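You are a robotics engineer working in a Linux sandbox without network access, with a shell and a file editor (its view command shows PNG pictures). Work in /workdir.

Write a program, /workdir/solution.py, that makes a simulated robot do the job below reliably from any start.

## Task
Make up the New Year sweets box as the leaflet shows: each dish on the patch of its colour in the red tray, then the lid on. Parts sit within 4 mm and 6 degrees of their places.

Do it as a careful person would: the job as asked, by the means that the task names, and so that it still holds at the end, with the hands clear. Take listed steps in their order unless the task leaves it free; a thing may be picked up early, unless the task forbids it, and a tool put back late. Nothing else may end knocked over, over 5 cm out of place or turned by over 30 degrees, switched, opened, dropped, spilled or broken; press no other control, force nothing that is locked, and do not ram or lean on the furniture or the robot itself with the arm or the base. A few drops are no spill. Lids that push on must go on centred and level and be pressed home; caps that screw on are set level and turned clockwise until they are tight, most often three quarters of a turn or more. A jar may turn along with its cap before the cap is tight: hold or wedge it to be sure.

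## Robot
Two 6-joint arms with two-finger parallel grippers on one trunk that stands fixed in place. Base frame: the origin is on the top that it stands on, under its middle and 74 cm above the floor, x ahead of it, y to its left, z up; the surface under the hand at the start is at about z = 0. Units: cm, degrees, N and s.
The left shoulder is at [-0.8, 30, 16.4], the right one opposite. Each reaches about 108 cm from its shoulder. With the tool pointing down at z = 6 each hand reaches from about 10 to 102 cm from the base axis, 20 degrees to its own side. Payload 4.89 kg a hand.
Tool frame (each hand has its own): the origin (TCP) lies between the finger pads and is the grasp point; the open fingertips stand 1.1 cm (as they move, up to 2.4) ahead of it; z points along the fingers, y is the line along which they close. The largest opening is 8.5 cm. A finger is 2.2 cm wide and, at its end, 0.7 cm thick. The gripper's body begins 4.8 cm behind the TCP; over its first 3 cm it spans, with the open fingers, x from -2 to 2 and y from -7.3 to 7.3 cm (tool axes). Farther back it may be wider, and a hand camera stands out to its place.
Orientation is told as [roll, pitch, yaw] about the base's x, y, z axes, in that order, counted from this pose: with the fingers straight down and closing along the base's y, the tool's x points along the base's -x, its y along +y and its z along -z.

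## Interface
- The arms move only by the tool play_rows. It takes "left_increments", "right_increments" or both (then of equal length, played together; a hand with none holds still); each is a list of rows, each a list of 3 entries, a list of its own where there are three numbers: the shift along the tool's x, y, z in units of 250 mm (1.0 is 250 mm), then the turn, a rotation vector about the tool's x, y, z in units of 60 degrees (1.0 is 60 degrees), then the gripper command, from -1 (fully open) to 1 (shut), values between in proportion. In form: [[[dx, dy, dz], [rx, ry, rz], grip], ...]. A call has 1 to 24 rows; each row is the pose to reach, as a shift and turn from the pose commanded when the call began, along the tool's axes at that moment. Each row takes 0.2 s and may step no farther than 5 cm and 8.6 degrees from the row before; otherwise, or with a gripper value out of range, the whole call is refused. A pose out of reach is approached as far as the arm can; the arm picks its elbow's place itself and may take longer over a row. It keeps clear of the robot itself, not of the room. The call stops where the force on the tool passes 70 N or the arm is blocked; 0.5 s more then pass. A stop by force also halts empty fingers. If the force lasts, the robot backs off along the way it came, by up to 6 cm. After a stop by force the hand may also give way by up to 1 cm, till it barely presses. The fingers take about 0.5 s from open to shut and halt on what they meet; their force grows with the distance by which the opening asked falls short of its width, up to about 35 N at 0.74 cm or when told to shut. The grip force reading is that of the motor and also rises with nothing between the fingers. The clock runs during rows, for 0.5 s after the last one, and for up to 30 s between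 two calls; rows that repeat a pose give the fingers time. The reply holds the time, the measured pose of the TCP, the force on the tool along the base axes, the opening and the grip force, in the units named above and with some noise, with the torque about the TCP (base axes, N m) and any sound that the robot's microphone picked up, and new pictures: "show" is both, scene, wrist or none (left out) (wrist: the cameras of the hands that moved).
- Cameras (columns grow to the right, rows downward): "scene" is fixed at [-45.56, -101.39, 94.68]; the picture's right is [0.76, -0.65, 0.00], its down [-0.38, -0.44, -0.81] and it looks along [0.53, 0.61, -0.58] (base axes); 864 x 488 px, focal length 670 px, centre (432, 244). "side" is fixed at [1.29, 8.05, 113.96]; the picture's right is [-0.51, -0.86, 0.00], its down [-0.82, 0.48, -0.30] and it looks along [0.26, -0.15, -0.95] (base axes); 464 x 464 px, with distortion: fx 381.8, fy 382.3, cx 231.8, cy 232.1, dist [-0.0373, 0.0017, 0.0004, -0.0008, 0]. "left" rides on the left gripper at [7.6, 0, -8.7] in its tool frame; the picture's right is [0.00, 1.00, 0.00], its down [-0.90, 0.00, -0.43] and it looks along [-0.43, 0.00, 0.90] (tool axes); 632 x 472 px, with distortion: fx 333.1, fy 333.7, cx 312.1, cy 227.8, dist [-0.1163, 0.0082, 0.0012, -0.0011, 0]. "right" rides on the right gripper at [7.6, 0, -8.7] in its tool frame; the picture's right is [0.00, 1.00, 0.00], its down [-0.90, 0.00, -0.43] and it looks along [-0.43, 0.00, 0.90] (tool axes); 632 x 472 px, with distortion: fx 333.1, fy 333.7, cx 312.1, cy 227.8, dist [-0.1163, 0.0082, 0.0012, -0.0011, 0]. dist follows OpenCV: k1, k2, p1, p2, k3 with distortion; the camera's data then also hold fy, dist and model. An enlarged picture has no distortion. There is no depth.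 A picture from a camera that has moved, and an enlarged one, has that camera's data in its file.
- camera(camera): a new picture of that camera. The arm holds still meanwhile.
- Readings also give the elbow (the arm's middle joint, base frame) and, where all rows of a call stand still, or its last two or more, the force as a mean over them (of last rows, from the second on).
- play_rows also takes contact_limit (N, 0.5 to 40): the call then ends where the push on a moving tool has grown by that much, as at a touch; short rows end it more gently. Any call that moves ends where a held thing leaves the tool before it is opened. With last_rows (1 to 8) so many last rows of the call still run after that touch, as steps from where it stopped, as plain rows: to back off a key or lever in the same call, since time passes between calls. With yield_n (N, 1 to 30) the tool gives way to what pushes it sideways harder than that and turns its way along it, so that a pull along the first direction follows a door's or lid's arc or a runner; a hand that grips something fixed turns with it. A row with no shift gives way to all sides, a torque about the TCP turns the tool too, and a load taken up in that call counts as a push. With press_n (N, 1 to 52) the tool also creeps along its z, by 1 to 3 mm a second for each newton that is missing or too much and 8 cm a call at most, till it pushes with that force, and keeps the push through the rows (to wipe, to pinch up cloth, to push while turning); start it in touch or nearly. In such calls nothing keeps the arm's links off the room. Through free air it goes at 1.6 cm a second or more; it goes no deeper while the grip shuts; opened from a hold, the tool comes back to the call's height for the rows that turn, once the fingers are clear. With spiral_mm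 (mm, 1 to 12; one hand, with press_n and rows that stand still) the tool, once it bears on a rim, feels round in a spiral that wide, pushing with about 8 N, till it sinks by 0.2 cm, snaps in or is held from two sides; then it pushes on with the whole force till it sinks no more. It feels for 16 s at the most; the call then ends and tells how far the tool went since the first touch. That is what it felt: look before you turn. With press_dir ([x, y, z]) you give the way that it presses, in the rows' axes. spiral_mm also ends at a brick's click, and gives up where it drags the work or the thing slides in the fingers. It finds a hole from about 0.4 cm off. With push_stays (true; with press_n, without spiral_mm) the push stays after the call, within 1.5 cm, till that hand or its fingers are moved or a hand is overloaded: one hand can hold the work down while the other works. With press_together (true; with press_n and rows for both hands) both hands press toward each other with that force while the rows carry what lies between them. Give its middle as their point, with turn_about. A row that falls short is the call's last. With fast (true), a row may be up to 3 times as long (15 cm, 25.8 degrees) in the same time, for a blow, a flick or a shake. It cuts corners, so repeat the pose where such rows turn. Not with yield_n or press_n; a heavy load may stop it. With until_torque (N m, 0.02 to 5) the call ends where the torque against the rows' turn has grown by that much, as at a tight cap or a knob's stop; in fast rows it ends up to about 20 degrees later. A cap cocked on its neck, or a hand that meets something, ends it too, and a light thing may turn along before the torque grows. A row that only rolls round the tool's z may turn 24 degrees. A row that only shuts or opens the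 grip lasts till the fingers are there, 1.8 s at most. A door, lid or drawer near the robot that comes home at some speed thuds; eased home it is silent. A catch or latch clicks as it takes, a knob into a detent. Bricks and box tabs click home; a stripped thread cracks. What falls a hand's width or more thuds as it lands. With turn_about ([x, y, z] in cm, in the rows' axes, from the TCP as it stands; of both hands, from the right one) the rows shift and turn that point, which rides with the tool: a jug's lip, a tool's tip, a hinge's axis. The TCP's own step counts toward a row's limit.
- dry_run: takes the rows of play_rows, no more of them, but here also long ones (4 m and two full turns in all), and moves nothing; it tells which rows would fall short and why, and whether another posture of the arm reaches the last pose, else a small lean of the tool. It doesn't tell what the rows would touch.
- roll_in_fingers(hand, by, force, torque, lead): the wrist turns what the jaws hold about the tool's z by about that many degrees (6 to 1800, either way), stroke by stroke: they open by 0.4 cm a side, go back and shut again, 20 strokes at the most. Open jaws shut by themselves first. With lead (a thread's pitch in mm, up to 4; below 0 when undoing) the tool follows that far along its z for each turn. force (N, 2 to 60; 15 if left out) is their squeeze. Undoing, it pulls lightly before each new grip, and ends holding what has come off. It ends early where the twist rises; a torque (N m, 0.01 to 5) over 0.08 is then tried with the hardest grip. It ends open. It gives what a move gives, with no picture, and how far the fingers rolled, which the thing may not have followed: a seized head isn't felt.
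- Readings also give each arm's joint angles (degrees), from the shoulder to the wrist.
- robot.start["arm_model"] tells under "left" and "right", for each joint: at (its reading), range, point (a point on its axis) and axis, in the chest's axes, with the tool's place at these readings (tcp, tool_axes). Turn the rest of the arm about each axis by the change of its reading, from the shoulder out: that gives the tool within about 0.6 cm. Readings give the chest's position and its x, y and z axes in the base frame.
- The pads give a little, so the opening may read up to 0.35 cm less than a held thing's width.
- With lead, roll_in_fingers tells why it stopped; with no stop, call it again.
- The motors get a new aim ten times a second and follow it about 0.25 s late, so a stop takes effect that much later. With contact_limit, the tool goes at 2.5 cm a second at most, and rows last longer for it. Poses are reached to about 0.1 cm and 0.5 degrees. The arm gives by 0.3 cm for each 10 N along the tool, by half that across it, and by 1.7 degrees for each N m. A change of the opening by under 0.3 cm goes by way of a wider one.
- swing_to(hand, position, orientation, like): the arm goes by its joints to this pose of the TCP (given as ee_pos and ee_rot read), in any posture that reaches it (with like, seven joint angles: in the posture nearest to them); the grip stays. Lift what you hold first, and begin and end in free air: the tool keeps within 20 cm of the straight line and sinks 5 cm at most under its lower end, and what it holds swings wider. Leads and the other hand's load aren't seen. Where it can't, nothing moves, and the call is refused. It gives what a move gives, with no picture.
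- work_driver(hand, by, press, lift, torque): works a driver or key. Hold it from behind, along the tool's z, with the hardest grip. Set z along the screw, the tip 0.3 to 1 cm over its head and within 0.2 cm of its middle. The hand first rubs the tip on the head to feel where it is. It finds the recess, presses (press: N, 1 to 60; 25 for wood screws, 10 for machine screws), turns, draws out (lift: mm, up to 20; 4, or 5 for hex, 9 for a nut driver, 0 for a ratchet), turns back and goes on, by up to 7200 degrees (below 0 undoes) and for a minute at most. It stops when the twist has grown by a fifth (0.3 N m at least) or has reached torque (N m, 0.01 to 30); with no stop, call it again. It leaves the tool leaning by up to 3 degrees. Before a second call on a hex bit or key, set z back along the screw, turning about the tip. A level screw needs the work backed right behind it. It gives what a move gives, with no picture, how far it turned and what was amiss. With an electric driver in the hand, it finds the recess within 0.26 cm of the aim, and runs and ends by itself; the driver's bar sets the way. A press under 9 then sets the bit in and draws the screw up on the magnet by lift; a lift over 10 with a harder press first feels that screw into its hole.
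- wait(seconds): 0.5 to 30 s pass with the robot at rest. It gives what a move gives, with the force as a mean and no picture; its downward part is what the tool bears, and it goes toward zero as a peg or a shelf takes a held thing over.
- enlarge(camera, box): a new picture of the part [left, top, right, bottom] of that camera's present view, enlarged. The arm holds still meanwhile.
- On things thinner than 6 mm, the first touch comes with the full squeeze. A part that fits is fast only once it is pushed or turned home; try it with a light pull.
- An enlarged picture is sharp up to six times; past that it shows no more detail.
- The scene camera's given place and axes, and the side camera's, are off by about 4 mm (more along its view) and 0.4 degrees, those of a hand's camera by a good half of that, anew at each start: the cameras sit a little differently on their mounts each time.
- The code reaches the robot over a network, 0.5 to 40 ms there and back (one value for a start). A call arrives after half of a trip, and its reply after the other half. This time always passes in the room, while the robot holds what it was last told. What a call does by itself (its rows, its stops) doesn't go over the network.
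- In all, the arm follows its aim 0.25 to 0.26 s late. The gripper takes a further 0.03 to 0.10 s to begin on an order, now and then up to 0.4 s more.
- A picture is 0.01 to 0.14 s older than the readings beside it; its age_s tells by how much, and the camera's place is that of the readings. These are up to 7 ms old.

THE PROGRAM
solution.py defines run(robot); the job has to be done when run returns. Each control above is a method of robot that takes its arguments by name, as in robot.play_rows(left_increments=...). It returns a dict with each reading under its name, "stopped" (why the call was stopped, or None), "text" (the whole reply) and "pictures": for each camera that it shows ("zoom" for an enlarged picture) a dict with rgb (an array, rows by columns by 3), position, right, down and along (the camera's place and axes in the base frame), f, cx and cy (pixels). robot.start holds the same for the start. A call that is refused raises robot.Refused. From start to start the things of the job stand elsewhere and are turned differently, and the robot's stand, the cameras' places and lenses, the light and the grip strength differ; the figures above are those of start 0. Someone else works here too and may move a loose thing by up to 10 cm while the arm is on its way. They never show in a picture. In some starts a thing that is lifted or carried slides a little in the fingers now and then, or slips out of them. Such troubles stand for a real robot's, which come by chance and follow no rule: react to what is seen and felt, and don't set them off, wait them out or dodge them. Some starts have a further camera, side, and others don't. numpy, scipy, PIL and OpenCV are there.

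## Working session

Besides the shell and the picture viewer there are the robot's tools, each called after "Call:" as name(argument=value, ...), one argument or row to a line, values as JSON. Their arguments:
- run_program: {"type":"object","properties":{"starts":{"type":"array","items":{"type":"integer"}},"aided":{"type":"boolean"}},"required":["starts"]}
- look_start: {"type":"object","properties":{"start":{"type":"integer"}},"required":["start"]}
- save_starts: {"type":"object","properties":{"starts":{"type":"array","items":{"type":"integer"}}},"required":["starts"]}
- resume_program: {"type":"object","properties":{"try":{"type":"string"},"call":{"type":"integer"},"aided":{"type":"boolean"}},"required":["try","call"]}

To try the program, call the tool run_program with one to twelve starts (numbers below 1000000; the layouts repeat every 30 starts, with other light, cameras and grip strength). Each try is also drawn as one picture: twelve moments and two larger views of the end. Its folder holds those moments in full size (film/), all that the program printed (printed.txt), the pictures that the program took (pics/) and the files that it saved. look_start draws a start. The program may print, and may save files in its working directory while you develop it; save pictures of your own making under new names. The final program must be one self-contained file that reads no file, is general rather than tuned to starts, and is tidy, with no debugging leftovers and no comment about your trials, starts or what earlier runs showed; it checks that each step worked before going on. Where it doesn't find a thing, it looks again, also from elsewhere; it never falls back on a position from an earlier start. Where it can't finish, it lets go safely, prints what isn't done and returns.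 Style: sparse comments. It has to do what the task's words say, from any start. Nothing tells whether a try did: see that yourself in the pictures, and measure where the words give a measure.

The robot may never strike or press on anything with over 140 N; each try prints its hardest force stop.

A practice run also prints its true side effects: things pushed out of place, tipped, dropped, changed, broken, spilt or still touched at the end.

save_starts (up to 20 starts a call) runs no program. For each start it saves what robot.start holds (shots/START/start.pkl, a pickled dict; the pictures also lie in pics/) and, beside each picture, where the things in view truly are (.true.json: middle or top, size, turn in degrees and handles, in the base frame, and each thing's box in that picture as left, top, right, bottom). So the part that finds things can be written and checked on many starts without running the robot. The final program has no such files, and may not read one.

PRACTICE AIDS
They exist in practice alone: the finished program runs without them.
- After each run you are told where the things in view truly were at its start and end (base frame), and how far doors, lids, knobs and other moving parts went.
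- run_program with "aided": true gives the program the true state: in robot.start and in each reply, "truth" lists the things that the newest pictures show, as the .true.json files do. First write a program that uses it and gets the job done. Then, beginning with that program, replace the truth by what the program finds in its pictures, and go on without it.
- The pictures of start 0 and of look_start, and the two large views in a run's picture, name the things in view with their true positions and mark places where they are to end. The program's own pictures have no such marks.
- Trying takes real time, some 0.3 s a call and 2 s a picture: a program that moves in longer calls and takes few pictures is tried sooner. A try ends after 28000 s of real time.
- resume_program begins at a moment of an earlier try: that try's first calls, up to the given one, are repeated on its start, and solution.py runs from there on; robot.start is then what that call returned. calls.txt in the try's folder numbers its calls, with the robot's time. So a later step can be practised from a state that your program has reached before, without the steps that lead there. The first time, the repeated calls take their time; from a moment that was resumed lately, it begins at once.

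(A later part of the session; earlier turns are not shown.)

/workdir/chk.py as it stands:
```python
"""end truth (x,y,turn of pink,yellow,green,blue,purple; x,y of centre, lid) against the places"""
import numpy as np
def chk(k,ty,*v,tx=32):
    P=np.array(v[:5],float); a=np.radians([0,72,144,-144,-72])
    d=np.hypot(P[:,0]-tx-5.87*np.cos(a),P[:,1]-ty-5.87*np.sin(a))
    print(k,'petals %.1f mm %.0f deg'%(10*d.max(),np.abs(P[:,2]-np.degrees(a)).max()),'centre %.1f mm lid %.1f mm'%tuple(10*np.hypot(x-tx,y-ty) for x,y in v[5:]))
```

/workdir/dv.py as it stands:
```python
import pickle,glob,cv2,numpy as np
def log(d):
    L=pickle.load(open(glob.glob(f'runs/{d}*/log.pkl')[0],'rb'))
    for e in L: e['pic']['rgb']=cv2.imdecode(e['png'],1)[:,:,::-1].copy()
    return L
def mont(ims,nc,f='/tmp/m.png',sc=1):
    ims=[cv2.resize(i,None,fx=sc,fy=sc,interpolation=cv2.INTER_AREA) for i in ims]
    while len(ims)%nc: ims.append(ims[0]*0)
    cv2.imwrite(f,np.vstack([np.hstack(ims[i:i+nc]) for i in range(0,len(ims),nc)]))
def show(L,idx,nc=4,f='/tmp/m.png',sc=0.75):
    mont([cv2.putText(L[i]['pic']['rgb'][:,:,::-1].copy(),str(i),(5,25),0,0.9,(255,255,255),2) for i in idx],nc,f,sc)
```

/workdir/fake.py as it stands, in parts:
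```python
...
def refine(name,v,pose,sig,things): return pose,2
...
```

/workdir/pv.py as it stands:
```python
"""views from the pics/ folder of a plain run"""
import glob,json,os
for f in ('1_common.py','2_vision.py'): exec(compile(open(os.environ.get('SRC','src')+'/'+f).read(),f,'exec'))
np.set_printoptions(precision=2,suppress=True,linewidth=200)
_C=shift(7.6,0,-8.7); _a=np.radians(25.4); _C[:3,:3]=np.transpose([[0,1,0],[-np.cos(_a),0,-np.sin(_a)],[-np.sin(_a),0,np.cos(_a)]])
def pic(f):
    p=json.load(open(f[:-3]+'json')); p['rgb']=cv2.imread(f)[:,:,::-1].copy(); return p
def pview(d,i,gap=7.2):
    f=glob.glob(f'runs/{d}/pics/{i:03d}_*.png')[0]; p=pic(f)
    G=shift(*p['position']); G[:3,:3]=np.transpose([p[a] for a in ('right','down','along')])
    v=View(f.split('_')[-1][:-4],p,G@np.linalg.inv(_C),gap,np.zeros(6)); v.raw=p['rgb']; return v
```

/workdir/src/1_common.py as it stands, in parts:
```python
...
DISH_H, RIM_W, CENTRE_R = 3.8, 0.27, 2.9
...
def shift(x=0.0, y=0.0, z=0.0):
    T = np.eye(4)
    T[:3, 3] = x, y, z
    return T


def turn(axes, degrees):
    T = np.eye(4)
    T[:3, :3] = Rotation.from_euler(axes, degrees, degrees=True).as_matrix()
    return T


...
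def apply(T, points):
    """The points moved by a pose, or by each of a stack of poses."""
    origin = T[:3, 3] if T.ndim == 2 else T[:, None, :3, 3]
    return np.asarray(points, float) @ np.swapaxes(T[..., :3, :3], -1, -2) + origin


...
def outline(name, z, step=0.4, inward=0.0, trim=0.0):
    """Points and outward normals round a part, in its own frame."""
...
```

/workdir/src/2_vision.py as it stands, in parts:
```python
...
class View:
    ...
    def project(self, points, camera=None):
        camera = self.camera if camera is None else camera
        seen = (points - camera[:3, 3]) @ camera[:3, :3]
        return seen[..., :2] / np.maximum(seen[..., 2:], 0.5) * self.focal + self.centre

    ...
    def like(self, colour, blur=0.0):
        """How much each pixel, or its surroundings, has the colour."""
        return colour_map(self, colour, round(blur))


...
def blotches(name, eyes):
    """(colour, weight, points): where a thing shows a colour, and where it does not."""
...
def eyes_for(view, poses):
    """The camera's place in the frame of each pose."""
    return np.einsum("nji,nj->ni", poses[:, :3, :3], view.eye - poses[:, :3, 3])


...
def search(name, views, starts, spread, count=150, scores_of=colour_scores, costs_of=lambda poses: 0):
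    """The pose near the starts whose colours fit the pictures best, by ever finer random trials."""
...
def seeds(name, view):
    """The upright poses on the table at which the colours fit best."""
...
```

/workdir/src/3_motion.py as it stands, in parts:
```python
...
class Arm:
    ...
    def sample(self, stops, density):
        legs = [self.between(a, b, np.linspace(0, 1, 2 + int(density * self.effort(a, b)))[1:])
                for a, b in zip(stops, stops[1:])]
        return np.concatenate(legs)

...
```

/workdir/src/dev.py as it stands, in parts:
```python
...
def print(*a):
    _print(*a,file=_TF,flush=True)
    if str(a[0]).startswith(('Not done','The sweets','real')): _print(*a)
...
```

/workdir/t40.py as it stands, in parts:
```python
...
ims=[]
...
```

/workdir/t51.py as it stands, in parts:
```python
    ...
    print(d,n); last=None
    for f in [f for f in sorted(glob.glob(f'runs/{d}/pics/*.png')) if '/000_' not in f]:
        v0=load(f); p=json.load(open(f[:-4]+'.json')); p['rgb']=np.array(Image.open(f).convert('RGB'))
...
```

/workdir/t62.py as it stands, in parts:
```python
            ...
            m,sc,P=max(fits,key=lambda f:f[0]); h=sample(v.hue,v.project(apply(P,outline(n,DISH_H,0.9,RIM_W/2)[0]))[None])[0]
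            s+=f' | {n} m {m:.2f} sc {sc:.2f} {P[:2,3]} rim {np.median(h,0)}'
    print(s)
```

Call:
run_program(
  starts=[155,1056,1014,1019,1023,1018,1004,1048],
)

```text
start 155: the program ran to its end; ended at 459 s after 332 calls; force stops 0; side effects: none; picture: runs/045_start155/film.png
truly, at the start (base frame, cm): pink petal dish middle [16.3, -16.5, 1.9], turned -130.0 degrees; yellow petal dish middle [21.1, 37.2, 1.9], turned 129.0 degrees; green petal dish middle [42.6, 20.6, 1.9], turned -30.0 degrees; blue petal dish middle [18.6, -28.8, 1.9], turned 55.0 degrees; purple petal dish middle [13.5, 10.6, 1.9], turned 34.0 degrees; round centre dish middle [39.7, 39.2, 1.9], turned -71.0 degrees; gift tray lid middle [40.7, -25.2, 3.6], turned -98.0 degrees; leaflet middle [62.4, 2.0, 13.3], turned -90.0 degrees; round gift tray middle [32.0, 2.0, 1.1], turned -90.0 degrees
truly, at the end (base frame, cm): pink petal dish middle [37.9, 2.1, 2.5], turned 0.0 degrees; yellow petal dish middle [33.9, 7.6, 2.5], turned 72.0 degrees; green petal dish middle [27.3, 5.5, 2.5], turned 144.0 degrees; blue petal dish middle [27.2, -1.4, 2.5], turned -144.0 degrees; purple petal dish middle [33.8, -3.6, 2.5], turned -73.0 degrees; round centre dish middle [32.0, 2.0, 2.5], turned -62.0 degrees; gift tray lid middle [32.0, 1.9, 4.2], turned -99.0 degrees
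the centre part has slipped from the fingers
The sweets box is made up.

start 1056: the program ran to its end; ended at 418 s after 294 calls; force stops 0; side effects: none; picture: runs/045_start1056/film.png
truly, at the start (base frame, cm): pink petal dish middle [11.2, 1.8, 1.9], turned -37.0 degrees; yellow petal dish middle [23.7, 49.1, 1.9], turned -156.0 degrees; green petal dish middle [36.2, 29.6, 1.9], turned -160.0 degrees; blue petal dish middle [24.0, -24.6, 1.9], turned 178.0 degrees; purple petal dish middle [18.0, 29.5, 1.9], turned -4.0 degrees; round centre dish middle [39.3, 54.5, 1.9], turned 47.0 degrees; gift tray lid middle [44.4, -18.5, 3.6], turned -86.0 degrees; leaflet middle [57.3, 18.1, 13.3], turned -87.0 degrees; round gift tray middle [32.0, 12.0, 1.1], turned -90.0 degrees
truly, at the end (base frame, cm): pink petal dish middle [37.9, 12.0, 2.5], turned 0.0 degrees; yellow petal dish middle [33.8, 17.6, 2.5], turned 72.0 degrees; green petal dish middle [27.2, 15.5, 2.5], turned 144.0 degrees; blue petal dish middle [27.3, 8.6, 2.5], turned -144.0 degrees; purple petal dish middle [33.8, 6.5, 2.5], turned -72.0 degrees; round centre dish middle [32.1, 12.0, 2.5], turned 46.0 degrees; gift tray lid middle [32.1, 11.9, 4.2], turned -86.0 degrees
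The sweets box is made up.

start 1014: the program ran to its end; ended at 455 s after 347 calls; force stops 0; side effects: none; picture: runs/045_start1014/film.png
truly, at the start (base frame, cm): pink petal dish middle [10.9, -8.5, 1.9], turned 9.0 degrees; yellow petal dish middle [30.8, 36.3, 1.9], turned -9.0 degrees; green petal dish middle [32.4, 20.6, 1.9], turned -177.0 degrees; blue petal dish middle [11.3, -26.7, 1.9], turned -128.0 degrees; purple petal dish middle [11.8, 8.8, 1.9], turned -158.0 degrees; round centre dish middle [45.8, 28.9, 1.9], turned -46.0 degrees; gift tray lid middle [38.5, -26.8, 3.6], turned -93.0 degrees; leaflet middle [62.4, 2.0, 13.3], turned -90.0 degrees; round gift tray middle [32.0, 2.0, 1.1], turned -90.0 degrees
truly, at the end (base frame, cm): pink petal dish middle [37.9, 2.0, 2.5], turned 0.0 degrees; yellow petal dish middle [33.8, 7.6, 2.5], turned 72.0 degrees; green petal dish middle [27.2, 5.4, 2.5], turned 144.0 degrees; blue petal dish middle [27.3, -1.5, 2.5], turned -144.0 degrees; purple petal dish middle [33.8, -3.6, 2.5], turned -72.0 degrees; round centre dish middle [32.0, 2.0, 2.5], turned -46.0 degrees; gift tray lid middle [32.1, 1.9, 4.2], turned -94.0 degrees
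the centre part has slipped from the fingers
the lid part has slipped from the fingers
The sweets box is made up.

start 1019: the program ran to its end; ended at 439 s after 315 calls; force stops 0; side effects: none; picture: runs/045_start1019/film.png
truly, at the start (base frame, cm): pink petal dish middle [6.6, -15.0, 1.9], turned 112.0 degrees; yellow petal dish middle [23.6, 42.8, 1.9], turned 62.0 degrees; green petal dish middle [35.0, 27.5, 1.9], turned -166.0 degrees; blue petal dish middle [18.3, -29.4, 1.9], turned -160.0 degrees; purple petal dish middle [12.2, 17.7, 1.9], turned 95.0 degrees; round centre dish middle [36.7, 40.1, 1.9], turned -126.0 degrees; gift tray lid middle [49.5, -27.9, 3.6], turned 173.0 degrees; leaflet middle [54.6, 8.0, 13.3], turned -93.0 degrees; round gift tray middle [32.0, 2.0, 1.1], turned -90.0 degrees
truly, at the end (base frame, cm): pink petal dish middle [37.9, 2.0, 2.5], turned 0.0 degrees; yellow petal dish middle [33.9, 7.6, 2.5], turned 72.0 degrees; green petal dish middle [27.2, 5.4, 2.5], turned 144.0 degrees; blue petal dish middle [27.3, -1.5, 2.5], turned -144.0 degrees; purple petal dish middle [33.8, -3.6, 2.5], turned -72.0 degrees; round centre dish middle [32.0, 1.9, 2.5], turned -126.0 degrees; gift tray lid middle [31.9, 1.9, 4.2], turned 173.0 degrees
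the lid part is not where it had been seen
The sweets box is made up.

start 1023: the program ran to its end; ended at 442 s after 323 calls; force stops 0; side effects: none; picture: runs/045_start1023/film.png
truly, at the start (base frame, cm): pink petal dish middle [26.8, -16.4, 1.9], turned -170.0 degrees; yellow petal dish middle [22.7, 32.5, 1.9], turned -99.0 degrees; green petal dish middle [41.7, 22.6, 1.9], turned 83.0 degrees; blue petal dish middle [19.4, -27.6, 1.9], turned -101.0 degrees; purple petal dish middle [24.3, 22.8, 1.9], turned -101.0 degrees; round centre dish middle [56.1, 30.9, 1.9], turned -161.0 degrees; gift tray lid middle [42.5, -24.0, 3.6], turned -90.0 degrees; leaflet middle [62.4, 2.0, 13.3], turned -90.0 degrees; round gift tray middle [32.0, 2.0, 1.1], turned -90.0 degrees
truly, at the end (base frame, cm): pink petal dish middle [37.8, 2.0, 2.5], turned 0.0 degrees; yellow petal dish middle [33.8, 7.5, 2.5], turned 72.0 degrees; green petal dish middle [27.2, 5.4, 2.5], turned 145.0 degrees; blue petal dish middle [27.3, -1.5, 2.5], turned -144.0 degrees; purple petal dish middle [33.8, -3.6, 2.5], turned -72.0 degrees; round centre dish middle [31.9, 2.0, 2.5], turned -166.0 degrees; gift tray lid middle [32.2, 1.9, 4.2], turned -90.0 degrees
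the green part is not where it had been seen
the centre part has slipped from the fingers
The sweets box is made up.

start 1018: the program ran to its end; ended at 422 s after 298 calls; force stops 0; side effects: none; picture: runs/045_start1018/film.png
truly, at the start (base frame, cm): pink petal dish middle [21.8, -15.2, 1.9], turned -90.0 degrees; yellow petal dish middle [9.8, 15.5, 1.9], turned -10.0 degrees; green petal dish middle [31.8, 20.7, 1.9], turned 42.0 degrees; blue petal dish middle [18.2, -27.4, 1.9], turned 147.0 degrees; purple petal dish middle [27.3, 37.1, 1.9], turned 53.0 degrees; round centre dish middle [49.0, 36.1, 1.9], turned -145.0 degrees; gift tray lid middle [40.5, -36.8, 3.6], turned 94.0 degrees; leaflet middle [56.8, 7.4, 13.3], turned -86.0 degrees
truly, at the end (base frame, cm): pink petal dish middle [37.8, 2.1, 2.5], turned 0.0 degrees; yellow petal dish middle [33.8, 7.5, 2.5], turned 72.0 degrees; green petal dish middle [27.3, 5.4, 2.5], turned 145.0 degrees; blue petal dish middle [27.3, -1.5, 2.5], turned -144.0 degrees; purple petal dish middle [33.8, -3.6, 2.5], turned -72.0 degrees; round centre dish middle [31.9, 2.0, 2.5], turned -147.0 degrees; gift tray lid middle [32.2, 2.0, 4.2], turned 94.0 degrees
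The sweets box is made up.

start 1004: the program ran to its end; ended at 711 s after 494 calls; force stops 0; side effects: none; picture: runs/045_start1004/film.png
truly, at the start (base frame, cm): pink petal dish middle [19.0, -13.0, 1.9], turned -40.0 degrees; yellow petal dish middle [30.5, 37.2, 1.9], turned -22.0 degrees; green petal dish middle [42.8, 23.4, 1.9], turned -70.0 degrees; blue petal dish middle [20.6, -30.6, 1.9], turned 80.0 degrees; purple petal dish middle [7.7, 21.5, 1.9], turned 153.0 degrees; round centre dish middle [41.4, 38.9, 1.9], turned -28.0 degrees; gift tray lid middle [42.5, -19.0, 3.6], turned -90.0 degrees; leaflet middle [62.4, 7.0, 13.3], turned -90.0 degrees; round gift tray middle [32.0, 7.0, 1.1], turned -90.0 degrees
truly, at the end (base frame, cm): pink petal dish middle [37.9, 7.0, 2.5], turned 1.0 degrees; yellow petal dish middle [33.7, 12.6, 2.5], turned 72.0 degrees; green petal dish middle [27.3, 10.5, 2.5], turned 145.0 degrees; blue petal dish middle [27.3, 3.5, 2.5], turned -144.0 degrees; purple petal dish middle [33.8, 1.4, 2.5], turned -72.0 degrees; round centre dish middle [32.0, 7.0, 2.5], turned -27.0 degrees; gift tray lid middle [32.0, 7.0, 4.2], turned -87.0 degrees
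the top of the purple part was not felt
the purple part is not where it had been seen
the pink part has slipped from the fingers
the pink part has slipped from the fingers
the pink part has slipped from the fingers
the blue part has slipped from the fingers
the green part has slipped from the fingers
The sweets box is made up.

start 1048: the program ran to its end; ended at 414 s after 297 calls; force stops 0; side effects: none; picture: runs/045_start1048/film.png
truly, at the start (base frame, cm): pink petal dish middle [21.8, -15.2, 1.9], turned -90.0 degrees; yellow petal dish middle [9.8, 15.5, 1.9], turned -10.0 degrees; green petal dish middle [31.8, 20.6, 1.9], turned 42.0 degrees; blue petal dish middle [18.2, -27.4, 1.9], turned 147.0 degrees; purple petal dish middle [27.3, 37.1, 1.9], turned 53.0 degrees; round centre dish middle [49.0, 36.0, 1.9], turned -145.0 degrees; gift tray lid middle [40.5, -36.8, 3.6], turned 94.0 degrees; leaflet middle [56.8, 7.4, 13.3], turned -86.0 degrees; round gift tray middle [32.0, 2.0, 1.1], turned -90.0 degrees
truly, at the end (base frame, cm): pink petal dish middle [37.8, 2.0, 2.5], turned 0.0 degrees; yellow petal dish middle [33.7, 7.6, 2.5], turned 72.0 degrees; green petal dish middle [27.2, 5.4, 2.5], turned 144.0 degrees; blue petal dish middle [27.2, -1.5, 2.5], turned -143.0 degrees; purple petal dish middle [33.8, -3.6, 2.5], turned -72.0 degrees; round centre dish middle [31.9, 2.0, 2.5], turned -146.0 degrees; gift tray lid middle [32.1, 2.0, 4.2], turned 95.0 degrees
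The sweets box is made up.
```

```bash
cd /workdir; python3 - <<'E'
from chk import chk
chk(155,2,(37.9,2.1,0),(33.9,7.6,72),(27.3,5.5,144),(27.2,-1.4,-144),(33.8,-3.6,-73),(32,2),(32,1.9))
chk(1056,12,(37.9,12,0),(33.8,17.6,72),(27.2,15.5,144),(27.3,8.6,-144),(33.8,6.5,-72),(32.1,12),(32.1,11.9))
chk(1014,2,(37.9,2,0),(33.8,7.6,72),(27.2,5.4,144),(27.3,-1.5,-144),(33.8,-3.6,-72),(32,2),(32.1,1.9))
chk(1019,2,(37.9,2,0),(33.9,7.6,72),(27.2,5.4,144),(27.3,-1.5,-144),(33.8,-3.6,-72),(32,1.9),(31.9,1.9))
chk(1023,2,(37.8,2,0),(33.8,7.5,72),(27.2,5.4,145),(27.3,-1.5,-144),(33.8,-3.6,-72),(31.9,2),(32.2,1.9))
chk(1018,2,(37.8,2.1,0),(33.8,7.5,72),(27.3,5.4,145),(27.3,-1.5,-144),(33.8,-3.6,-72),(31.9,2),(32.2,2))
chk(1004,7,(37.9,7,1),(33.7,12.6,72),(27.3,10.5,145),(27.3,3.5,-144),(33.8,1.4,-72),(32,7),(32,7))
chk(1048,2,(37.8,2,0),(33.7,7.6,72),(27.2,5.4,144),(27.2,-1.5,-143),(33.8,-3.6,-72),(31.9,2),(32.1,2))
E
```

```text
155 petals 1.0 mm 1 deg centre 0.0 mm lid 1.0 mm
1056 petals 0.8 mm 0 deg centre 1.0 mm lid 1.4 mm
1014 petals 0.7 mm 0 deg centre 0.0 mm lid 1.4 mm
1019 petals 0.9 mm 0 deg centre 1.0 mm lid 1.4 mm
1023 petals 0.8 mm 1 deg centre 1.0 mm lid 2.2 mm
1018 petals 1.2 mm 1 deg centre 1.0 mm lid 2.0 mm
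1004 petals 1.2 mm 1 deg centre 0.0 mm lid 0.0 mm
1048 petals 1.2 mm 1 deg centre 1.0 mm lid 1.0 mm
```

View /workdir/runs/045_start1004/film.png

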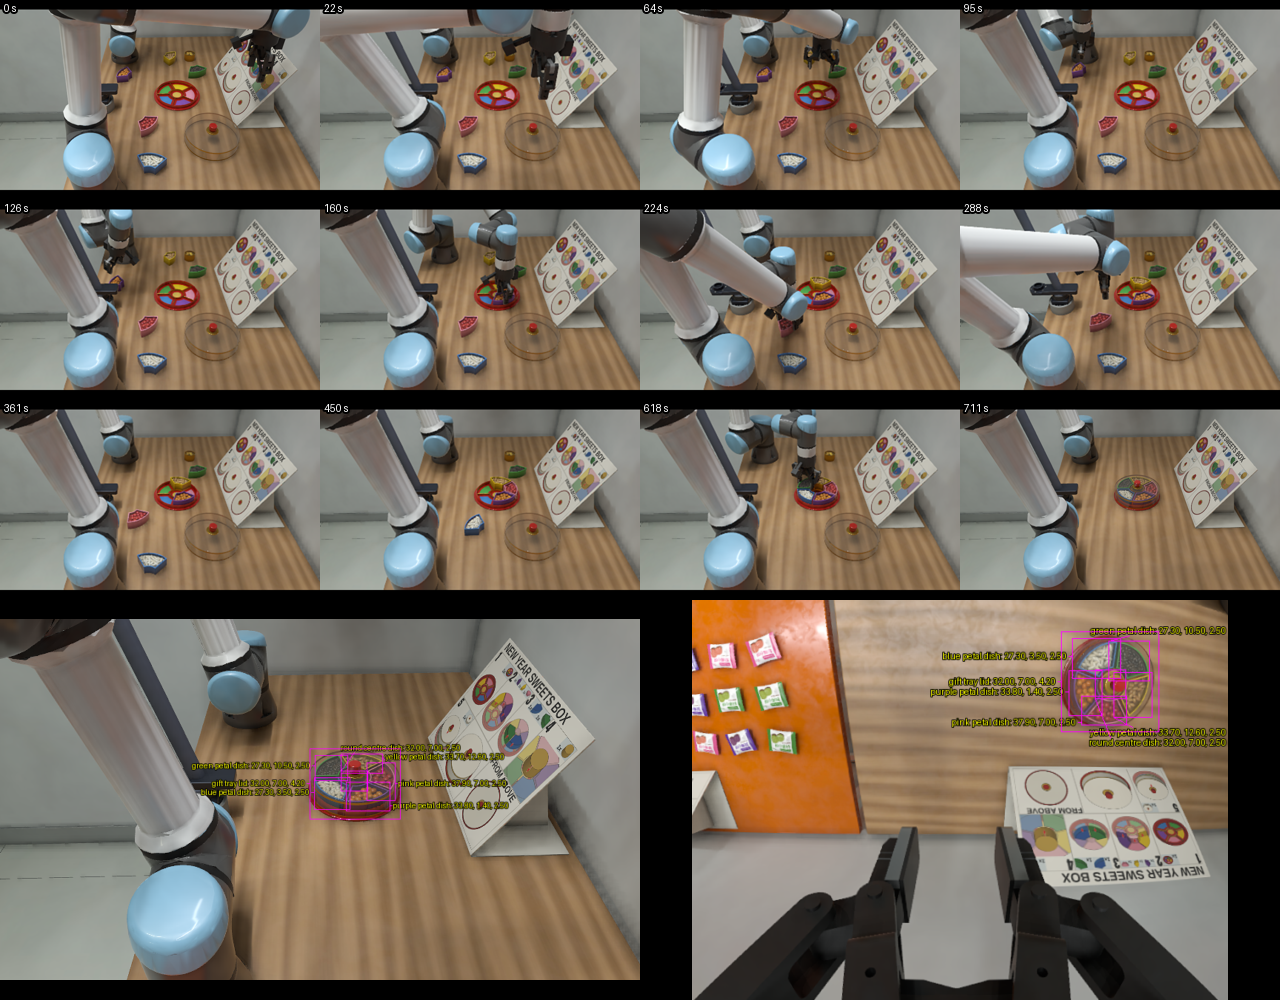

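Call:
run_program(
  starts=[1028,1087,1009,1073,1042,1089,1050,1022],
)

```text
start 1028: the program ran to its end; ended at 449 s after 315 calls; force stops 0; side effects: none; picture: runs/046_start1028/film.png
truly, at the start (base frame, cm): pink petal dish middle [12.5, -25.1, 1.9], turned -16.0 degrees; yellow petal dish middle [23.5, 22.1, 1.9], turned 155.0 degrees; green petal dish middle [37.9, 11.5, 1.9], turned -104.0 degrees; blue petal dish middle [19.9, -42.9, 1.9], turned -172.0 degrees; purple petal dish middle [48.5, 22.6, 1.9], turned -44.0 degrees; round centre dish middle [32.7, 36.9, 1.9], turned -136.0 degrees; gift tray lid middle [41.9, -31.7, 3.6], turned -88.0 degrees; matcha biscuit pack middle [34.2, -85.9, 1.1], turned -84.0 degrees; matcha biscuit pack middle [45.3, -85.8, 1.1], turned -99.0 degrees; leaflet middle [62.4, -8.0, 13.3], turned -90.0 degrees; strawberry biscuit pack middle [23.6, -85.6, 1.1], turned -79.0 degrees; matcha biscuit pack middle [34.2, -97.8, 1.1], turned -91.0 degrees; blueberry biscuit pack middle [45.0, -97.6, 1.1], turned -80.0 degrees; strawberry biscuit pack middle [23.8, -97.1, 1.1], turned -95.0 degrees; round gift tray middle [32.0, -8.0, 1.1], turned -90.0 degrees
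truly, at the end (base frame, cm): pink petal dish middle [37.9, -7.9, 2.5], turned 0.0 degrees; yellow petal dish middle [33.9, -2.4, 2.5], turned 72.0 degrees; green petal dish middle [27.3, -4.5, 2.5], turned 144.0 degrees; blue petal dish middle [27.3, -11.4, 2.5], turned -144.0 degrees; purple petal dish middle [33.8, -13.5, 2.5], turned -72.0 degrees; round centre dish middle [32.0, -8.0, 2.5], turned -135.0 degrees; gift tray lid middle [32.2, -8.1, 4.2], turned -88.0 degrees
the yellow part is not where it had been seen
The sweets box is made up.

start 1087: the program ran to its end; ended at 411 s after 284 calls; force stops 0; side effects: none; picture: runs/046_start1087/film.png
truly, at the start (base frame, cm): pink petal dish middle [22.0, -18.8, 1.9], turned -78.0 degrees; yellow petal dish middle [23.1, 27.4, 1.9], turned -23.0 degrees; green petal dish middle [40.3, 27.0, 1.9], turned 20.0 degrees; blue petal dish middle [23.6, -33.3, 1.9], turned 103.0 degrees; purple petal dish middle [21.2, 47.2, 1.9], turned 71.0 degrees; round centre dish middle [50.9, 34.0, 1.9], turned 65.0 degrees; gift tray lid middle [50.5, -33.6, 3.6], turned -61.0 degrees; leaflet middle [60.1, 6.2, 13.3], turned -91.0 degrees; round gift tray middle [32.0, 2.0, 1.1], turned -90.0 degrees
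truly, at the end (base frame, cm): pink petal dish middle [37.9, 2.1, 2.5], turned 0.0 degrees; yellow petal dish middle [33.8, 7.5, 2.5], turned 72.0 degrees; green petal dish middle [27.2, 5.4, 2.5], turned 144.0 degrees; blue petal dish middle [27.3, -1.5, 2.5], turned -144.0 degrees; purple petal dish middle [33.8, -3.6, 2.5], turned -72.0 degrees; round centre dish middle [32.0, 2.0, 2.5], turned 67.0 degrees; gift tray lid middle [32.1, 1.9, 4.2], turned -61.0 degrees
The sweets box is made up.

start 1009: the program ran to its end; ended at 438 s after 322 calls; force stops 0; side effects: none; picture: runs/046_start1009/film.png
truly, at the start (base frame, cm): pink petal dish middle [-0.4, -13.4, 1.9], turned 86.0 degrees; yellow petal dish middle [22.6, 45.2, 1.9], turned -139.0 degrees; green petal dish middle [40.2, 26.7, 1.9], turned -118.0 degrees; blue petal dish middle [15.0, -21.0, 1.9], turned 94.0 degrees; purple petal dish middle [2.4, 19.9, 1.9], turned -157.0 degrees; round centre dish middle [18.8, 27.6, 1.9], turned 132.0 degrees; gift tray lid middle [35.3, -23.6, 3.6], turned -88.0 degrees; leaflet middle [57.4, 7.0, 13.3], turned -90.0 degrees; round gift tray middle [27.0, 7.0, 1.1], turned -90.0 degrees
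truly, at the end (base frame, cm): pink petal dish middle [32.9, 6.9, 2.5], turned 0.0 degrees; yellow petal dish middle [29.0, 12.5, 2.5], turned 72.0 degrees; green petal dish middle [22.3, 10.6, 2.5], turned 143.0 degrees; blue petal dish middle [22.2, 3.7, 2.5], turned -145.0 degrees; purple petal dish middle [28.9, 1.5, 2.5], turned -72.0 degrees; round centre dish middle [27.0, 7.0, 2.5], turned 132.0 degrees; gift tray lid middle [27.1, 7.0, 4.2], turned -89.0 degrees
The sweets box is made up.

start 1073: the program ran to its end; ended at 404 s after 294 calls; force stops 0; side effects: none; picture: runs/046_start1073/film.png
truly, at the start (base frame, cm): pink petal dish middle [14.1, -13.4, 1.9], turned 95.0 degrees; yellow petal dish middle [28.5, 27.0, 1.9], turned 77.0 degrees; green petal dish middle [47.1, 27.9, 1.9], turned -86.0 degrees; blue petal dish middle [14.2, -27.5, 1.9], turned -122.0 degrees; purple petal dish middle [14.3, 13.8, 1.9], turned 177.0 degrees; round centre dish middle [57.7, 36.8, 1.9], turned -92.0 degrees; gift tray lid middle [41.8, -24.9, 3.6], turned -91.0 degrees; leaflet middle [62.4, 2.0, 13.3], turned -90.0 degrees
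truly, at the end (base frame, cm): pink petal dish middle [37.9, 2.1, 2.5], turned 1.0 degrees; yellow petal dish middle [33.8, 7.6, 2.5], turned 72.0 degrees; green petal dish middle [27.2, 5.4, 2.5], turned 144.0 degrees; blue petal dish middle [27.3, -1.5, 2.5], turned -143.0 degrees; purple petal dish middle [33.9, -3.6, 2.5], turned -72.0 degrees; round centre dish middle [32.0, 1.9, 2.5], turned -92.0 degrees; gift tray lid middle [32.1, 2.0, 4.2], turned -91.0 degrees
the lid part is not where it had been seen
the lid part is not where it had been seen
The sweets box is made up.

start 1042: the program ran to its end; ended at 438 s after 314 calls; force stops 0; side effects: none; picture: runs/046_start1042/film.png
truly, at the start (base frame, cm): pink petal dish middle [21.8, -24.5, 1.9], turned 104.0 degrees; yellow petal dish middle [26.8, 43.1, 1.9], turned 34.0 degrees; green petal dish middle [33.9, 20.2, 1.9], turned 126.0 degrees; blue petal dish middle [23.6, -43.4, 1.9], turned 178.0 degrees; purple petal dish middle [38.0, 33.1, 1.9], turned -162.0 degrees; round centre dish middle [53.0, 43.1, 1.9], turned -42.0 degrees; gift tray lid middle [49.6, -36.1, 3.6], turned 101.0 degrees; leaflet middle [58.7, 9.3, 13.3], turned -89.0 degrees; round gift tray middle [32.0, 2.0, 1.1], turned -90.0 degrees
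truly, at the end (base frame, cm): pink petal dish middle [37.8, 2.1, 2.5], turned 0.0 degrees; yellow petal dish middle [33.7, 7.6, 2.5], turned 72.0 degrees; green petal dish middle [27.2, 5.5, 2.5], turned 144.0 degrees; blue petal dish middle [27.3, -1.5, 2.5], turned -144.0 degrees; purple petal dish middle [33.9, -3.6, 2.5], turned -72.0 degrees; round centre dish middle [32.0, 2.0, 2.5], turned -44.0 degrees; gift tray lid middle [32.1, 2.0, 4.2], turned 101.0 degrees
the purple part has slipped from the fingers
the purple part is not where it had been seen
The sweets box is made up.

start 1089: the program ran to its end; ended at 433 s after 304 calls; force stops 0; side effects: none; picture: runs/046_start1089/film.png
truly, at the start (base frame, cm): pink petal dish middle [29.2, -21.9, 1.9], turned 78.0 degrees; yellow petal dish middle [4.7, 17.8, 1.9], turned -76.0 degrees; green petal dish middle [56.4, 34.0, 1.9], turned 124.0 degrees; blue petal dish middle [21.8, -35.2, 1.9], turned 129.0 degrees; purple petal dish middle [29.0, 20.7, 1.9], turned 150.0 degrees; round centre dish middle [42.1, 41.8, 1.9], turned -32.0 degrees; gift tray lid middle [51.9, -32.3, 3.6], turned -90.0 degrees; leaflet middle [60.7, 2.4, 13.3], turned -89.0 degrees
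truly, at the end (base frame, cm): pink petal dish middle [37.9, 2.0, 2.5], turned 0.0 degrees; yellow petal dish middle [33.9, 7.6, 2.5], turned 72.0 degrees; green petal dish middle [27.4, 5.6, 2.5], turned 144.0 degrees; blue petal dish middle [27.2, -1.4, 2.5], turned -144.0 degrees; purple petal dish middle [33.8, -3.6, 2.5], turned -72.0 degrees; round centre dish middle [32.0, 2.0, 2.5], turned -29.0 degrees; gift tray lid middle [32.1, 1.9, 4.2], turned -90.0 degrees
The sweets box is made up.

start 1050: the program ran to its end; ended at 388 s after 279 calls; force stops 0; side effects: none; picture: runs/046_start1050/film.png
truly, at the start (base frame, cm): pink petal dish middle [13.9, -16.7, 1.9], turned -17.0 degrees; yellow petal dish middle [22.3, 25.6, 1.9], turned -102.0 degrees; green petal dish middle [36.3, 9.9, 1.9], turned 163.0 degrees; blue petal dish middle [20.6, -30.6, 1.9], turned -98.0 degrees; purple petal dish middle [11.8, 6.2, 1.9], turned -99.0 degrees; round centre dish middle [43.2, 25.6, 1.9], turned 164.0 degrees; gift tray lid middle [37.4, -35.1, 3.6], turned 0.0 degrees; leaflet middle [62.4, -8.0, 13.3], turned -90.0 degrees; round gift tray middle [32.0, -8.0, 1.1], turned -90.0 degrees
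truly, at the end (base frame, cm): pink petal dish middle [37.9, -8.0, 2.5], turned 0.0 degrees; yellow petal dish middle [33.8, -2.4, 2.5], turned 72.0 degrees; green petal dish middle [27.2, -4.5, 2.5], turned 144.0 degrees; blue petal dish middle [27.3, -11.5, 2.5], turned -144.0 degrees; purple petal dish middle [33.8, -13.6, 2.5], turned -72.0 degrees; round centre dish middle [32.0, -8.0, 2.5], turned 164.0 degrees; gift tray lid middle [32.2, -8.1, 4.2], turned 0.0 degrees
The sweets box is made up.

start 1022: the program ran to its end; ended at 444 s after 310 calls; force stops 0; side effects: none; picture: runs/046_start1022/film.png
truly, at the start (base frame, cm): pink petal dish middle [10.2, -13.2, 1.9], turned 135.0 degrees; yellow petal dish middle [20.0, 34.6, 1.9], turned -70.0 degrees; green petal dish middle [37.4, 30.1, 1.9], turned 74.0 degrees; blue petal dish middle [23.7, -27.9, 1.9], turned -95.0 degrees; purple petal dish middle [31.8, 20.8, 1.9], turned 98.0 degrees; round centre dish middle [7.6, 13.5, 1.9], turned 74.0 degrees; gift tray lid middle [40.9, -30.7, 3.6], turned -90.0 degrees; leaflet middle [62.4, -3.0, 13.3], turned -90.0 degrees; round gift tray middle [32.0, -3.0, 1.1], turned -90.0 degrees
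truly, at the end (base frame, cm): pink petal dish middle [37.9, -3.0, 2.5], turned 0.0 degrees; yellow petal dish middle [33.8, 2.4, 2.5], turned 72.0 degrees; green petal dish middle [27.3, 0.5, 2.5], turned 145.0 degrees; blue petal dish middle [27.4, -6.6, 2.5], turned -144.0 degrees; purple petal dish middle [33.8, -8.6, 2.5], turned -72.0 degrees; round centre dish middle [32.0, -3.0, 2.5], turned 75.0 degrees; gift tray lid middle [32.0, -3.0, 4.2], turned -92.0 degrees
The sweets box is made up.
```

```bash
cd /workdir; python3 - <<'E'
from chk import chk
chk(1028,-8,(37.9,-7.9,0),(33.9,-2.4,72),(27.3,-4.5,144),(27.3,-11.4,-144),(33.8,-13.5,-72),(32,-8),(32.2,-8.1))
chk(1087,2,(37.9,2.1,0),(33.8,7.5,72),(27.2,5.4,144),(27.3,-1.5,-144),(33.8,-3.6,-72),(32,2),(32.1,1.9))
chk(1009,7,(32.9,6.9,0),(29,12.5,72),(22.3,10.6,143),(22.2,3.7,-145),(28.9,1.5,-72),(27,7),(27.1,7),tx=27)
chk(1073,2,(37.9,2.1,1),(33.8,7.6,72),(27.2,5.4,144),(27.3,-1.5,-143),(33.9,-3.6,-72),(32,1.9),(32.1,2))
chk(1042,2,(37.8,2.1,0),(33.7,7.6,72),(27.2,5.5,144),(27.3,-1.5,-144),(33.9,-3.6,-72),(32,2),(32.1,2))
chk(1089,2,(37.9,2,0),(33.9,7.6,72),(27.4,5.6,144),(27.2,-1.4,-144),(33.8,-3.6,-72),(32,2),(32.1,1.9))
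chk(1050,-8,(37.9,-8,0),(33.8,-2.4,72),(27.2,-4.5,144),(27.3,-11.5,-144),(33.8,-13.6,-72),(32,-8),(32.2,-8.1))
chk(1022,-3,(37.9,-3,0),(33.8,2.4,72),(27.3,0.5,145),(27.4,-6.6,-144),(33.8,-8.6,-72),(32,-3),(32,-3))
E
```

```text
1028 petals 1.0 mm 0 deg centre 0.0 mm lid 2.2 mm
1087 petals 1.0 mm 0 deg centre 0.0 mm lid 1.4 mm
1009 petals 2.0 mm 1 deg centre 0.0 mm lid 1.0 mm
1073 petals 1.0 mm 1 deg centre 1.0 mm lid 1.0 mm
1042 petals 1.2 mm 0 deg centre 0.0 mm lid 1.0 mm
1089 petals 2.1 mm 0 deg centre 0.0 mm lid 1.4 mm
1050 petals 0.7 mm 0 deg centre 0.0 mm lid 2.2 mm
1022 petals 2.1 mm 1 deg centre 0.0 mm lid 0.0 mm
```

Call:
run_program(
  starts=[161,162,163,165,167,170,171,175],
)

```text
start 161: the program ran to its end; ended at 411 s after 290 calls; force stops 0; side effects: none; picture: runs/047_start161/film.png
truly, at the start (base frame, cm): pink petal dish middle [24.4, -8.1, 1.9], turned 30.0 degrees; yellow petal dish middle [35.4, 47.9, 1.9], turned -2.0 degrees; green petal dish middle [43.1, 31.1, 1.9], turned 18.0 degrees; blue petal dish middle [15.0, -28.7, 1.9], turned -56.0 degrees; purple petal dish middle [6.2, 24.8, 1.9], turned -173.0 degrees; round centre dish middle [55.5, 50.1, 1.9], turned 147.0 degrees; gift tray lid middle [46.2, -19.6, 3.6], turned 1.0 degrees; leaflet middle [60.4, 14.8, 13.3], turned -93.0 degrees
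truly, at the end (base frame, cm): pink petal dish middle [37.9, 12.1, 2.5], turned 0.0 degrees; yellow petal dish middle [33.9, 17.5, 2.5], turned 72.0 degrees; green petal dish middle [27.3, 15.6, 2.5], turned 144.0 degrees; blue petal dish middle [27.4, 8.6, 2.5], turned -144.0 degrees; purple petal dish middle [33.9, 6.5, 2.5], turned -72.0 degrees; round centre dish middle [32.0, 12.1, 2.5], turned 147.0 degrees; gift tray lid middle [32.2, 12.1, 4.2], turned 1.0 degrees
The sweets box is made up.

start 162: the program ran to its end; ended at 407 s after 287 calls; force stops 0; side effects: none; picture: runs/047_start162/film.png
truly, at the start (base frame, cm): pink petal dish middle [18.3, -7.2, 1.9], turned 42.0 degrees; yellow petal dish middle [37.4, 49.9, 1.9], turned -83.0 degrees; green petal dish middle [41.0, 31.1, 1.9], turned -158.0 degrees; blue petal dish middle [12.1, -24.6, 1.9], turned 112.0 degrees; purple petal dish middle [14.8, 12.0, 1.9], turned -14.0 degrees; round centre dish middle [28.9, 30.6, 1.9], turned -101.0 degrees; gift tray lid middle [41.8, -16.6, 3.6], turned -91.0 degrees; leaflet middle [62.4, 12.0, 13.3], turned -90.0 degrees; round gift tray middle [32.0, 12.0, 1.1], turned -90.0 degrees
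truly, at the end (base frame, cm): pink petal dish middle [37.9, 12.0, 2.5], turned 0.0 degrees; yellow petal dish middle [33.8, 17.6, 2.5], turned 72.0 degrees; green petal dish middle [27.3, 15.6, 2.5], turned 143.0 degrees; blue petal dish middle [27.2, 8.6, 2.5], turned -145.0 degrees; purple petal dish middle [33.7, 6.4, 2.5], turned -72.0 degrees; round centre dish middle [32.0, 12.0, 2.5], turned -100.0 degrees; gift tray lid middle [32.1, 11.9, 4.2], turned -91.0 degrees
The sweets box is made up.

start 163: the program ran to its end; ended at 428 s after 299 calls; force stops 0; side effects: none; picture: runs/047_start163/film.png
truly, at the start (base frame, cm): pink petal dish middle [19.4, -15.2, 1.9], turned 112.0 degrees; yellow petal dish middle [19.9, 35.7, 1.9], turned 3.0 degrees; green petal dish middle [47.6, 37.2, 1.9], turned -44.0 degrees; blue petal dish middle [22.2, -33.6, 1.9], turned -110.0 degrees; purple petal dish middle [9.2, 14.3, 1.9], turned 21.0 degrees; round centre dish middle [45.1, 22.9, 1.9], turned 179.0 degrees; gift tray lid middle [40.8, -22.8, 3.6], turned -84.0 degrees; leaflet middle [62.4, 2.0, 13.3], turned -90.0 degrees; round gift tray middle [32.0, 2.0, 1.1], turned -90.0 degrees
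truly, at the end (base frame, cm): pink petal dish middle [37.9, 1.9, 2.5], turned 0.0 degrees; yellow petal dish middle [33.9, 7.6, 2.5], turned 71.0 degrees; green petal dish middle [27.3, 5.6, 2.5], turned 143.0 degrees; blue petal dish middle [27.3, -1.4, 2.5], turned -145.0 degrees; purple petal dish middle [33.7, -3.6, 2.5], turned -72.0 degrees; round centre dish middle [32.0, 2.0, 2.5], turned 178.0 degrees; gift tray lid middle [32.1, 2.0, 4.2], turned -84.0 degrees
The sweets box is made up.

start 165: the program ran to its end; ended at 450 s after 317 calls; force stops 0; side effects: none; picture: runs/047_start165/film.png
truly, at the start (base frame, cm): pink petal dish middle [12.6, -3.8, 1.9], turned -163.0 degrees; yellow petal dish middle [28.5, 45.5, 1.9], turned -124.0 degrees; green petal dish middle [35.7, 30.9, 1.9], turned -166.0 degrees; blue petal dish middle [20.3, -27.0, 1.9], turned 43.0 degrees; purple petal dish middle [8.5, 17.6, 1.9], turned 105.0 degrees; round centre dish middle [39.8, 46.6, 1.9], turned -86.0 degrees; gift tray lid middle [39.8, -17.7, 3.6], turned -78.0 degrees; leaflet middle [62.4, 12.0, 13.3], turned -90.0 degrees; round gift tray middle [32.0, 12.0, 1.1], turned -90.0 degrees
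truly, at the end (base frame, cm): pink petal dish middle [37.9, 11.9, 2.5], turned 0.0 degrees; yellow petal dish middle [33.8, 17.5, 2.5], turned 71.0 degrees; green petal dish middle [27.3, 15.5, 2.5], turned 143.0 degrees; blue petal dish middle [27.2, 8.6, 2.5], turned -145.0 degrees; purple petal dish middle [33.7, 6.4, 2.5], turned -72.0 degrees; round centre dish middle [31.9, 12.0, 2.5], turned -84.0 degrees; gift tray lid middle [32.0, 11.9, 4.2], turned -78.0 degrees
the top of the yellow part was not felt
the yellow part is not where it had been seen
The sweets box is made up.

start 167: the program ran to its end; ended at 310 s after 251 calls; force stops 0; side effects: none; picture: runs/047_start167/film.png
truly, at the start (base frame, cm): pink petal dish middle [16.9, -8.0, 1.9], turned -93.0 degrees; yellow petal dish middle [24.6, 51.4, 1.9], turned 65.0 degrees; green petal dish middle [39.3, 31.0, 1.9], turned -142.0 degrees; blue petal dish middle [16.9, -21.9, 1.9], turned 144.0 degrees; purple petal dish middle [13.2, 9.3, 1.9], turned -9.0 degrees; round centre dish middle [26.5, 29.0, 1.9], turned 153.0 degrees; gift tray lid middle [47.3, -23.3, 3.6], turned 15.0 degrees; leaflet middle [58.5, 22.7, 13.3], turned -84.0 degrees; round gift tray middle [32.0, 12.0, 1.1], turned -90.0 degrees
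truly, at the end (base frame, cm): pink petal dish middle [16.9, -8.0, 1.9], turned -93.0 degrees; yellow petal dish middle [24.6, 51.4, 1.9], turned 65.0 degrees; green petal dish middle [39.3, 31.0, 1.9], turned -142.0 degrees; blue petal dish middle [16.9, -21.9, 1.9], turned 144.0 degrees; purple petal dish middle [13.2, 9.3, 1.9], turned -9.0 degrees; round centre dish middle [26.5, 29.0, 1.9], turned 153.0 degrees; gift tray lid middle [47.3, -23.3, 3.6], turned 15.0 degrees
the purple part was not found
the purple part was not found
the purple part was not found
Not done: purple, yellow, pink, blue, green, centre, lid

start 170: the program ran to its end; ended at 418 s after 292 calls; force stops 0; side effects: none; picture: runs/047_start170/film.png
truly, at the start (base frame, cm): pink petal dish middle [5.8, -16.6, 1.9], turned 50.0 degrees; yellow petal dish middle [34.5, 26.2, 1.9], turned 54.0 degrees; green petal dish middle [43.7, 38.8, 1.9], turned 143.0 degrees; blue petal dish middle [29.0, -49.3, 1.9], turned 84.0 degrees; purple petal dish middle [16.8, 16.3, 1.9], turned 41.0 degrees; round centre dish middle [55.8, 24.1, 1.9], turned 78.0 degrees; gift tray lid middle [40.4, -29.0, 3.6], turned -89.0 degrees; leaflet middle [62.4, -3.0, 13.3], turned -90.0 degrees; round gift tray middle [32.0, -3.0, 1.1], turned -90.0 degrees
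truly, at the end (base frame, cm): pink petal dish middle [37.9, -3.1, 2.5], turned 0.0 degrees; yellow petal dish middle [33.9, 2.5, 2.5], turned 72.0 degrees; green petal dish middle [27.3, 0.5, 2.5], turned 143.0 degrees; blue petal dish middle [27.2, -6.4, 2.5], turned -145.0 degrees; purple petal dish middle [33.8, -8.5, 2.5], turned -72.0 degrees; round centre dish middle [32.0, -2.9, 2.5], turned 75.0 degrees; gift tray lid middle [32.2, -3.0, 4.2], turned -89.0 degrees
The sweets box is made up.

start 171: the program ran to its end; ended at 426 s after 302 calls; force stops 0; side effects: none; picture: runs/047_start171/film.png
truly, at the start (base frame, cm): pink petal dish middle [21.6, -20.3, 1.9], turned 118.0 degrees; yellow petal dish middle [22.7, 38.3, 1.9], turned 113.0 degrees; green petal dish middle [38.2, 27.0, 1.9], turned 92.0 degrees; blue petal dish middle [19.4, -34.6, 1.9], turned -156.0 degrees; purple petal dish middle [23.1, 20.9, 1.9], turned -82.0 degrees; round centre dish middle [49.4, 33.7, 1.9], turned 156.0 degrees; gift tray lid middle [40.7, -22.7, 3.6], turned -100.0 degrees; leaflet middle [62.4, 2.0, 13.3], turned -90.0 degrees; round gift tray middle [32.0, 2.0, 1.1], turned -90.0 degrees
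truly, at the end (base frame, cm): pink petal dish middle [37.9, 2.0, 2.5], turned 0.0 degrees; yellow petal dish middle [33.9, 7.6, 2.5], turned 72.0 degrees; green petal dish middle [27.2, 5.4, 2.5], turned 144.0 degrees; blue petal dish middle [27.3, -1.5, 2.5], turned -144.0 degrees; purple petal dish middle [33.8, -3.6, 2.5], turned -72.0 degrees; round centre dish middle [32.1, 2.0, 2.5], turned 154.0 degrees; gift tray lid middle [32.1, 1.9, 4.2], turned -100.0 degrees
the yellow part is not where it had been seen
The sweets box is made up.

start 175: the program ran to its end; ended at 420 s after 297 calls; force stops 0; side effects: none; picture: runs/047_start175/film.png
truly, at the start (base frame, cm): pink petal dish middle [14.6, -9.1, 1.9], turned 110.0 degrees; yellow petal dish middle [23.0, 47.0, 1.9], turned -8.0 degrees; green petal dish middle [38.0, 22.4, 1.9], turned 172.0 degrees; blue petal dish middle [11.5, -27.9, 1.9], turned 12.0 degrees; purple petal dish middle [22.8, 30.7, 1.9], turned -58.0 degrees; round centre dish middle [54.4, 34.2, 1.9], turned 117.0 degrees; gift tray lid middle [40.1, -25.8, 3.6], turned -90.0 degrees; leaflet middle [62.4, 2.0, 13.3], turned -90.0 degrees
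truly, at the end (base frame, cm): pink petal dish middle [37.8, 1.9, 2.5], turned 0.0 degrees; yellow petal dish middle [33.9, 7.6, 2.5], turned 72.0 degrees; green petal dish middle [27.3, 5.5, 2.5], turned 144.0 degrees; blue petal dish middle [27.2, -1.5, 2.5], turned -144.0 degrees; purple petal dish middle [33.8, -3.6, 2.5], turned -72.0 degrees; round centre dish middle [32.0, 2.0, 2.5], turned 117.0 degrees; gift tray lid middle [32.1, 2.0, 4.2], turned -90.0 degrees
The sweets box is made up.
```

```bash
cd /workdir && export OMP_NUM_THREADS=1 OPENBLAS_NUM_THREADS=1; cat > t66.py <<'E'
exec(open('pv.py').read())
from dv import mont
d='047_start167'; ims=[]; wood={}
F=sorted(glob.glob(f'runs/{d}/pics/*.png'))[4:]
T=shift(13.2,9.3)@turn('z',-9)@shift(0.085); n='purple'
for f in F[:34]:
    i=int(os.path.basename(f)[:3]); v=pview(d,i,8.5)
    if sample(v.clear,v.project(apply(T,outline(n,DISH_H,0.9)[0]))[None]).mean()<0.9: continue
    P,sc=search(n,[v],T,[1,1,0,0,0,15]); P,m=refine(n,[v],P,[1,1,0,0,0,10],{})
    px=v.project(apply(P,outline(n,DISH_H,0.9,RIM_W/2)[0]))[None]
    parts=[sample(v.like(c,0),v.project(apply(P[None],p))).mean() for c,w,p in blotches(n,eyes_for(v,P[None]))]
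    print(i,v.hand,v.eye,'wood',v.wood,f'm {m:.2f} sc {sc:.2f}',P[:2,3],'rim',np.median(sample(v.hue,px)[0],0),np.median(sample(v.rgb,px)[0],0).round(),np.array(parts),'seeds',len(seeds(n,v)))
    ims.append(cv2.putText(v.raw[:,:,::-1].copy(),str(i),(5,25),0,0.9,(255,255,255),2))
mont(ims[:12],4,sc=0.75)
E
python3 t66.py
```

```text
15 left [23.86 12.04 43.43] wood [0.16 0.22] m 0.62 sc 0.37 [13.18  9.68] rim [ 0.21 -0.13] [176. 145. 170.] [0.47 0.35 0.   0.07] seeds 0
19 left [34.89 33.03 43.34] wood [0.14 0.2 ] m 0.98 sc 0.42 [13.1   9.73] rim [ 0.28 -0.19] [168. 127. 156.] [0.58 0.24 0.   0.07] seeds 0
32 right [ 23.75 -12.1   43.45] wood [0.16 0.23] m 1.01 sc 0.43 [13.22  9.14] rim [ 0.34 -0.24] [157. 111. 148.] [0.57 0.32 0.   0.08] seeds 0
35 right [ 34.85 -33.12  43.55] wood [0.16 0.21] m 0.57 sc 0.36 [13.12  9.19] rim [ 0.34 -0.25] [145. 102. 130.] [0.5  0.21 0.   0.08] seeds 1
49 left [18.29 10.57 43.42] wood [0.16 0.24] m 0.02 sc 0.19 [12.77  9.45] rim [0.14 0.  ] [180. 154. 157.] [0.13 0.15 0.   0.05] seeds 0
53 left [30.35 25.58 43.33] wood [0.14 0.19] m 0.52 sc 0.37 [13.45  9.74] rim [ 0.22 -0.14] [172. 138. 160.] [0.45 0.27 0.   0.08] seeds 0
67 right [ 18.12 -10.7   43.34] wood [0.18 0.25] m 1.34 sc 0.46 [13.19  9.23] rim [ 0.32 -0.25] [155. 111. 149.] [0.63 0.38 0.   0.08] seeds 0
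71 right [ 30.33 -25.47  43.23] wood [0.15 0.2 ] m 0.62 sc 0.39 [13.28  9.04] rim [ 0.35 -0.25] [148. 103. 135.] [0.5  0.2  0.   0.07] seeds 0
116 right [ 23.77 -12.07  43.38] wood [0.16 0.23] m 1.06 sc 0.44 [13.21  9.2 ] rim [ 0.34 -0.24] [152. 107. 143.] [0.58 0.32 0.   0.07] seeds 0
119 right [ 34.65 -33.12  43.54] wood [0.16 0.22] m 0.53 sc 0.34 [13.28  9.01] rim [ 0.33 -0.24] [133.  92. 120.] [0.49 0.21 0.   0.08] seeds 1
132 left [23.72 12.   43.38] wood [0.16 0.22] m 0.71 sc 0.38 [13.1   9.67] rim [ 0.21 -0.14] [179. 145. 172.] [0.5  0.37 0.   0.08] seeds 0
135 left [34.82 33.17 43.35] wood [0.15 0.2 ] m 1.29 sc 0.44 [13.12  9.72] rim [ 0.29 -0.21] [141. 106. 134.] [0.64 0.29 0.   0.07] seeds 1
```

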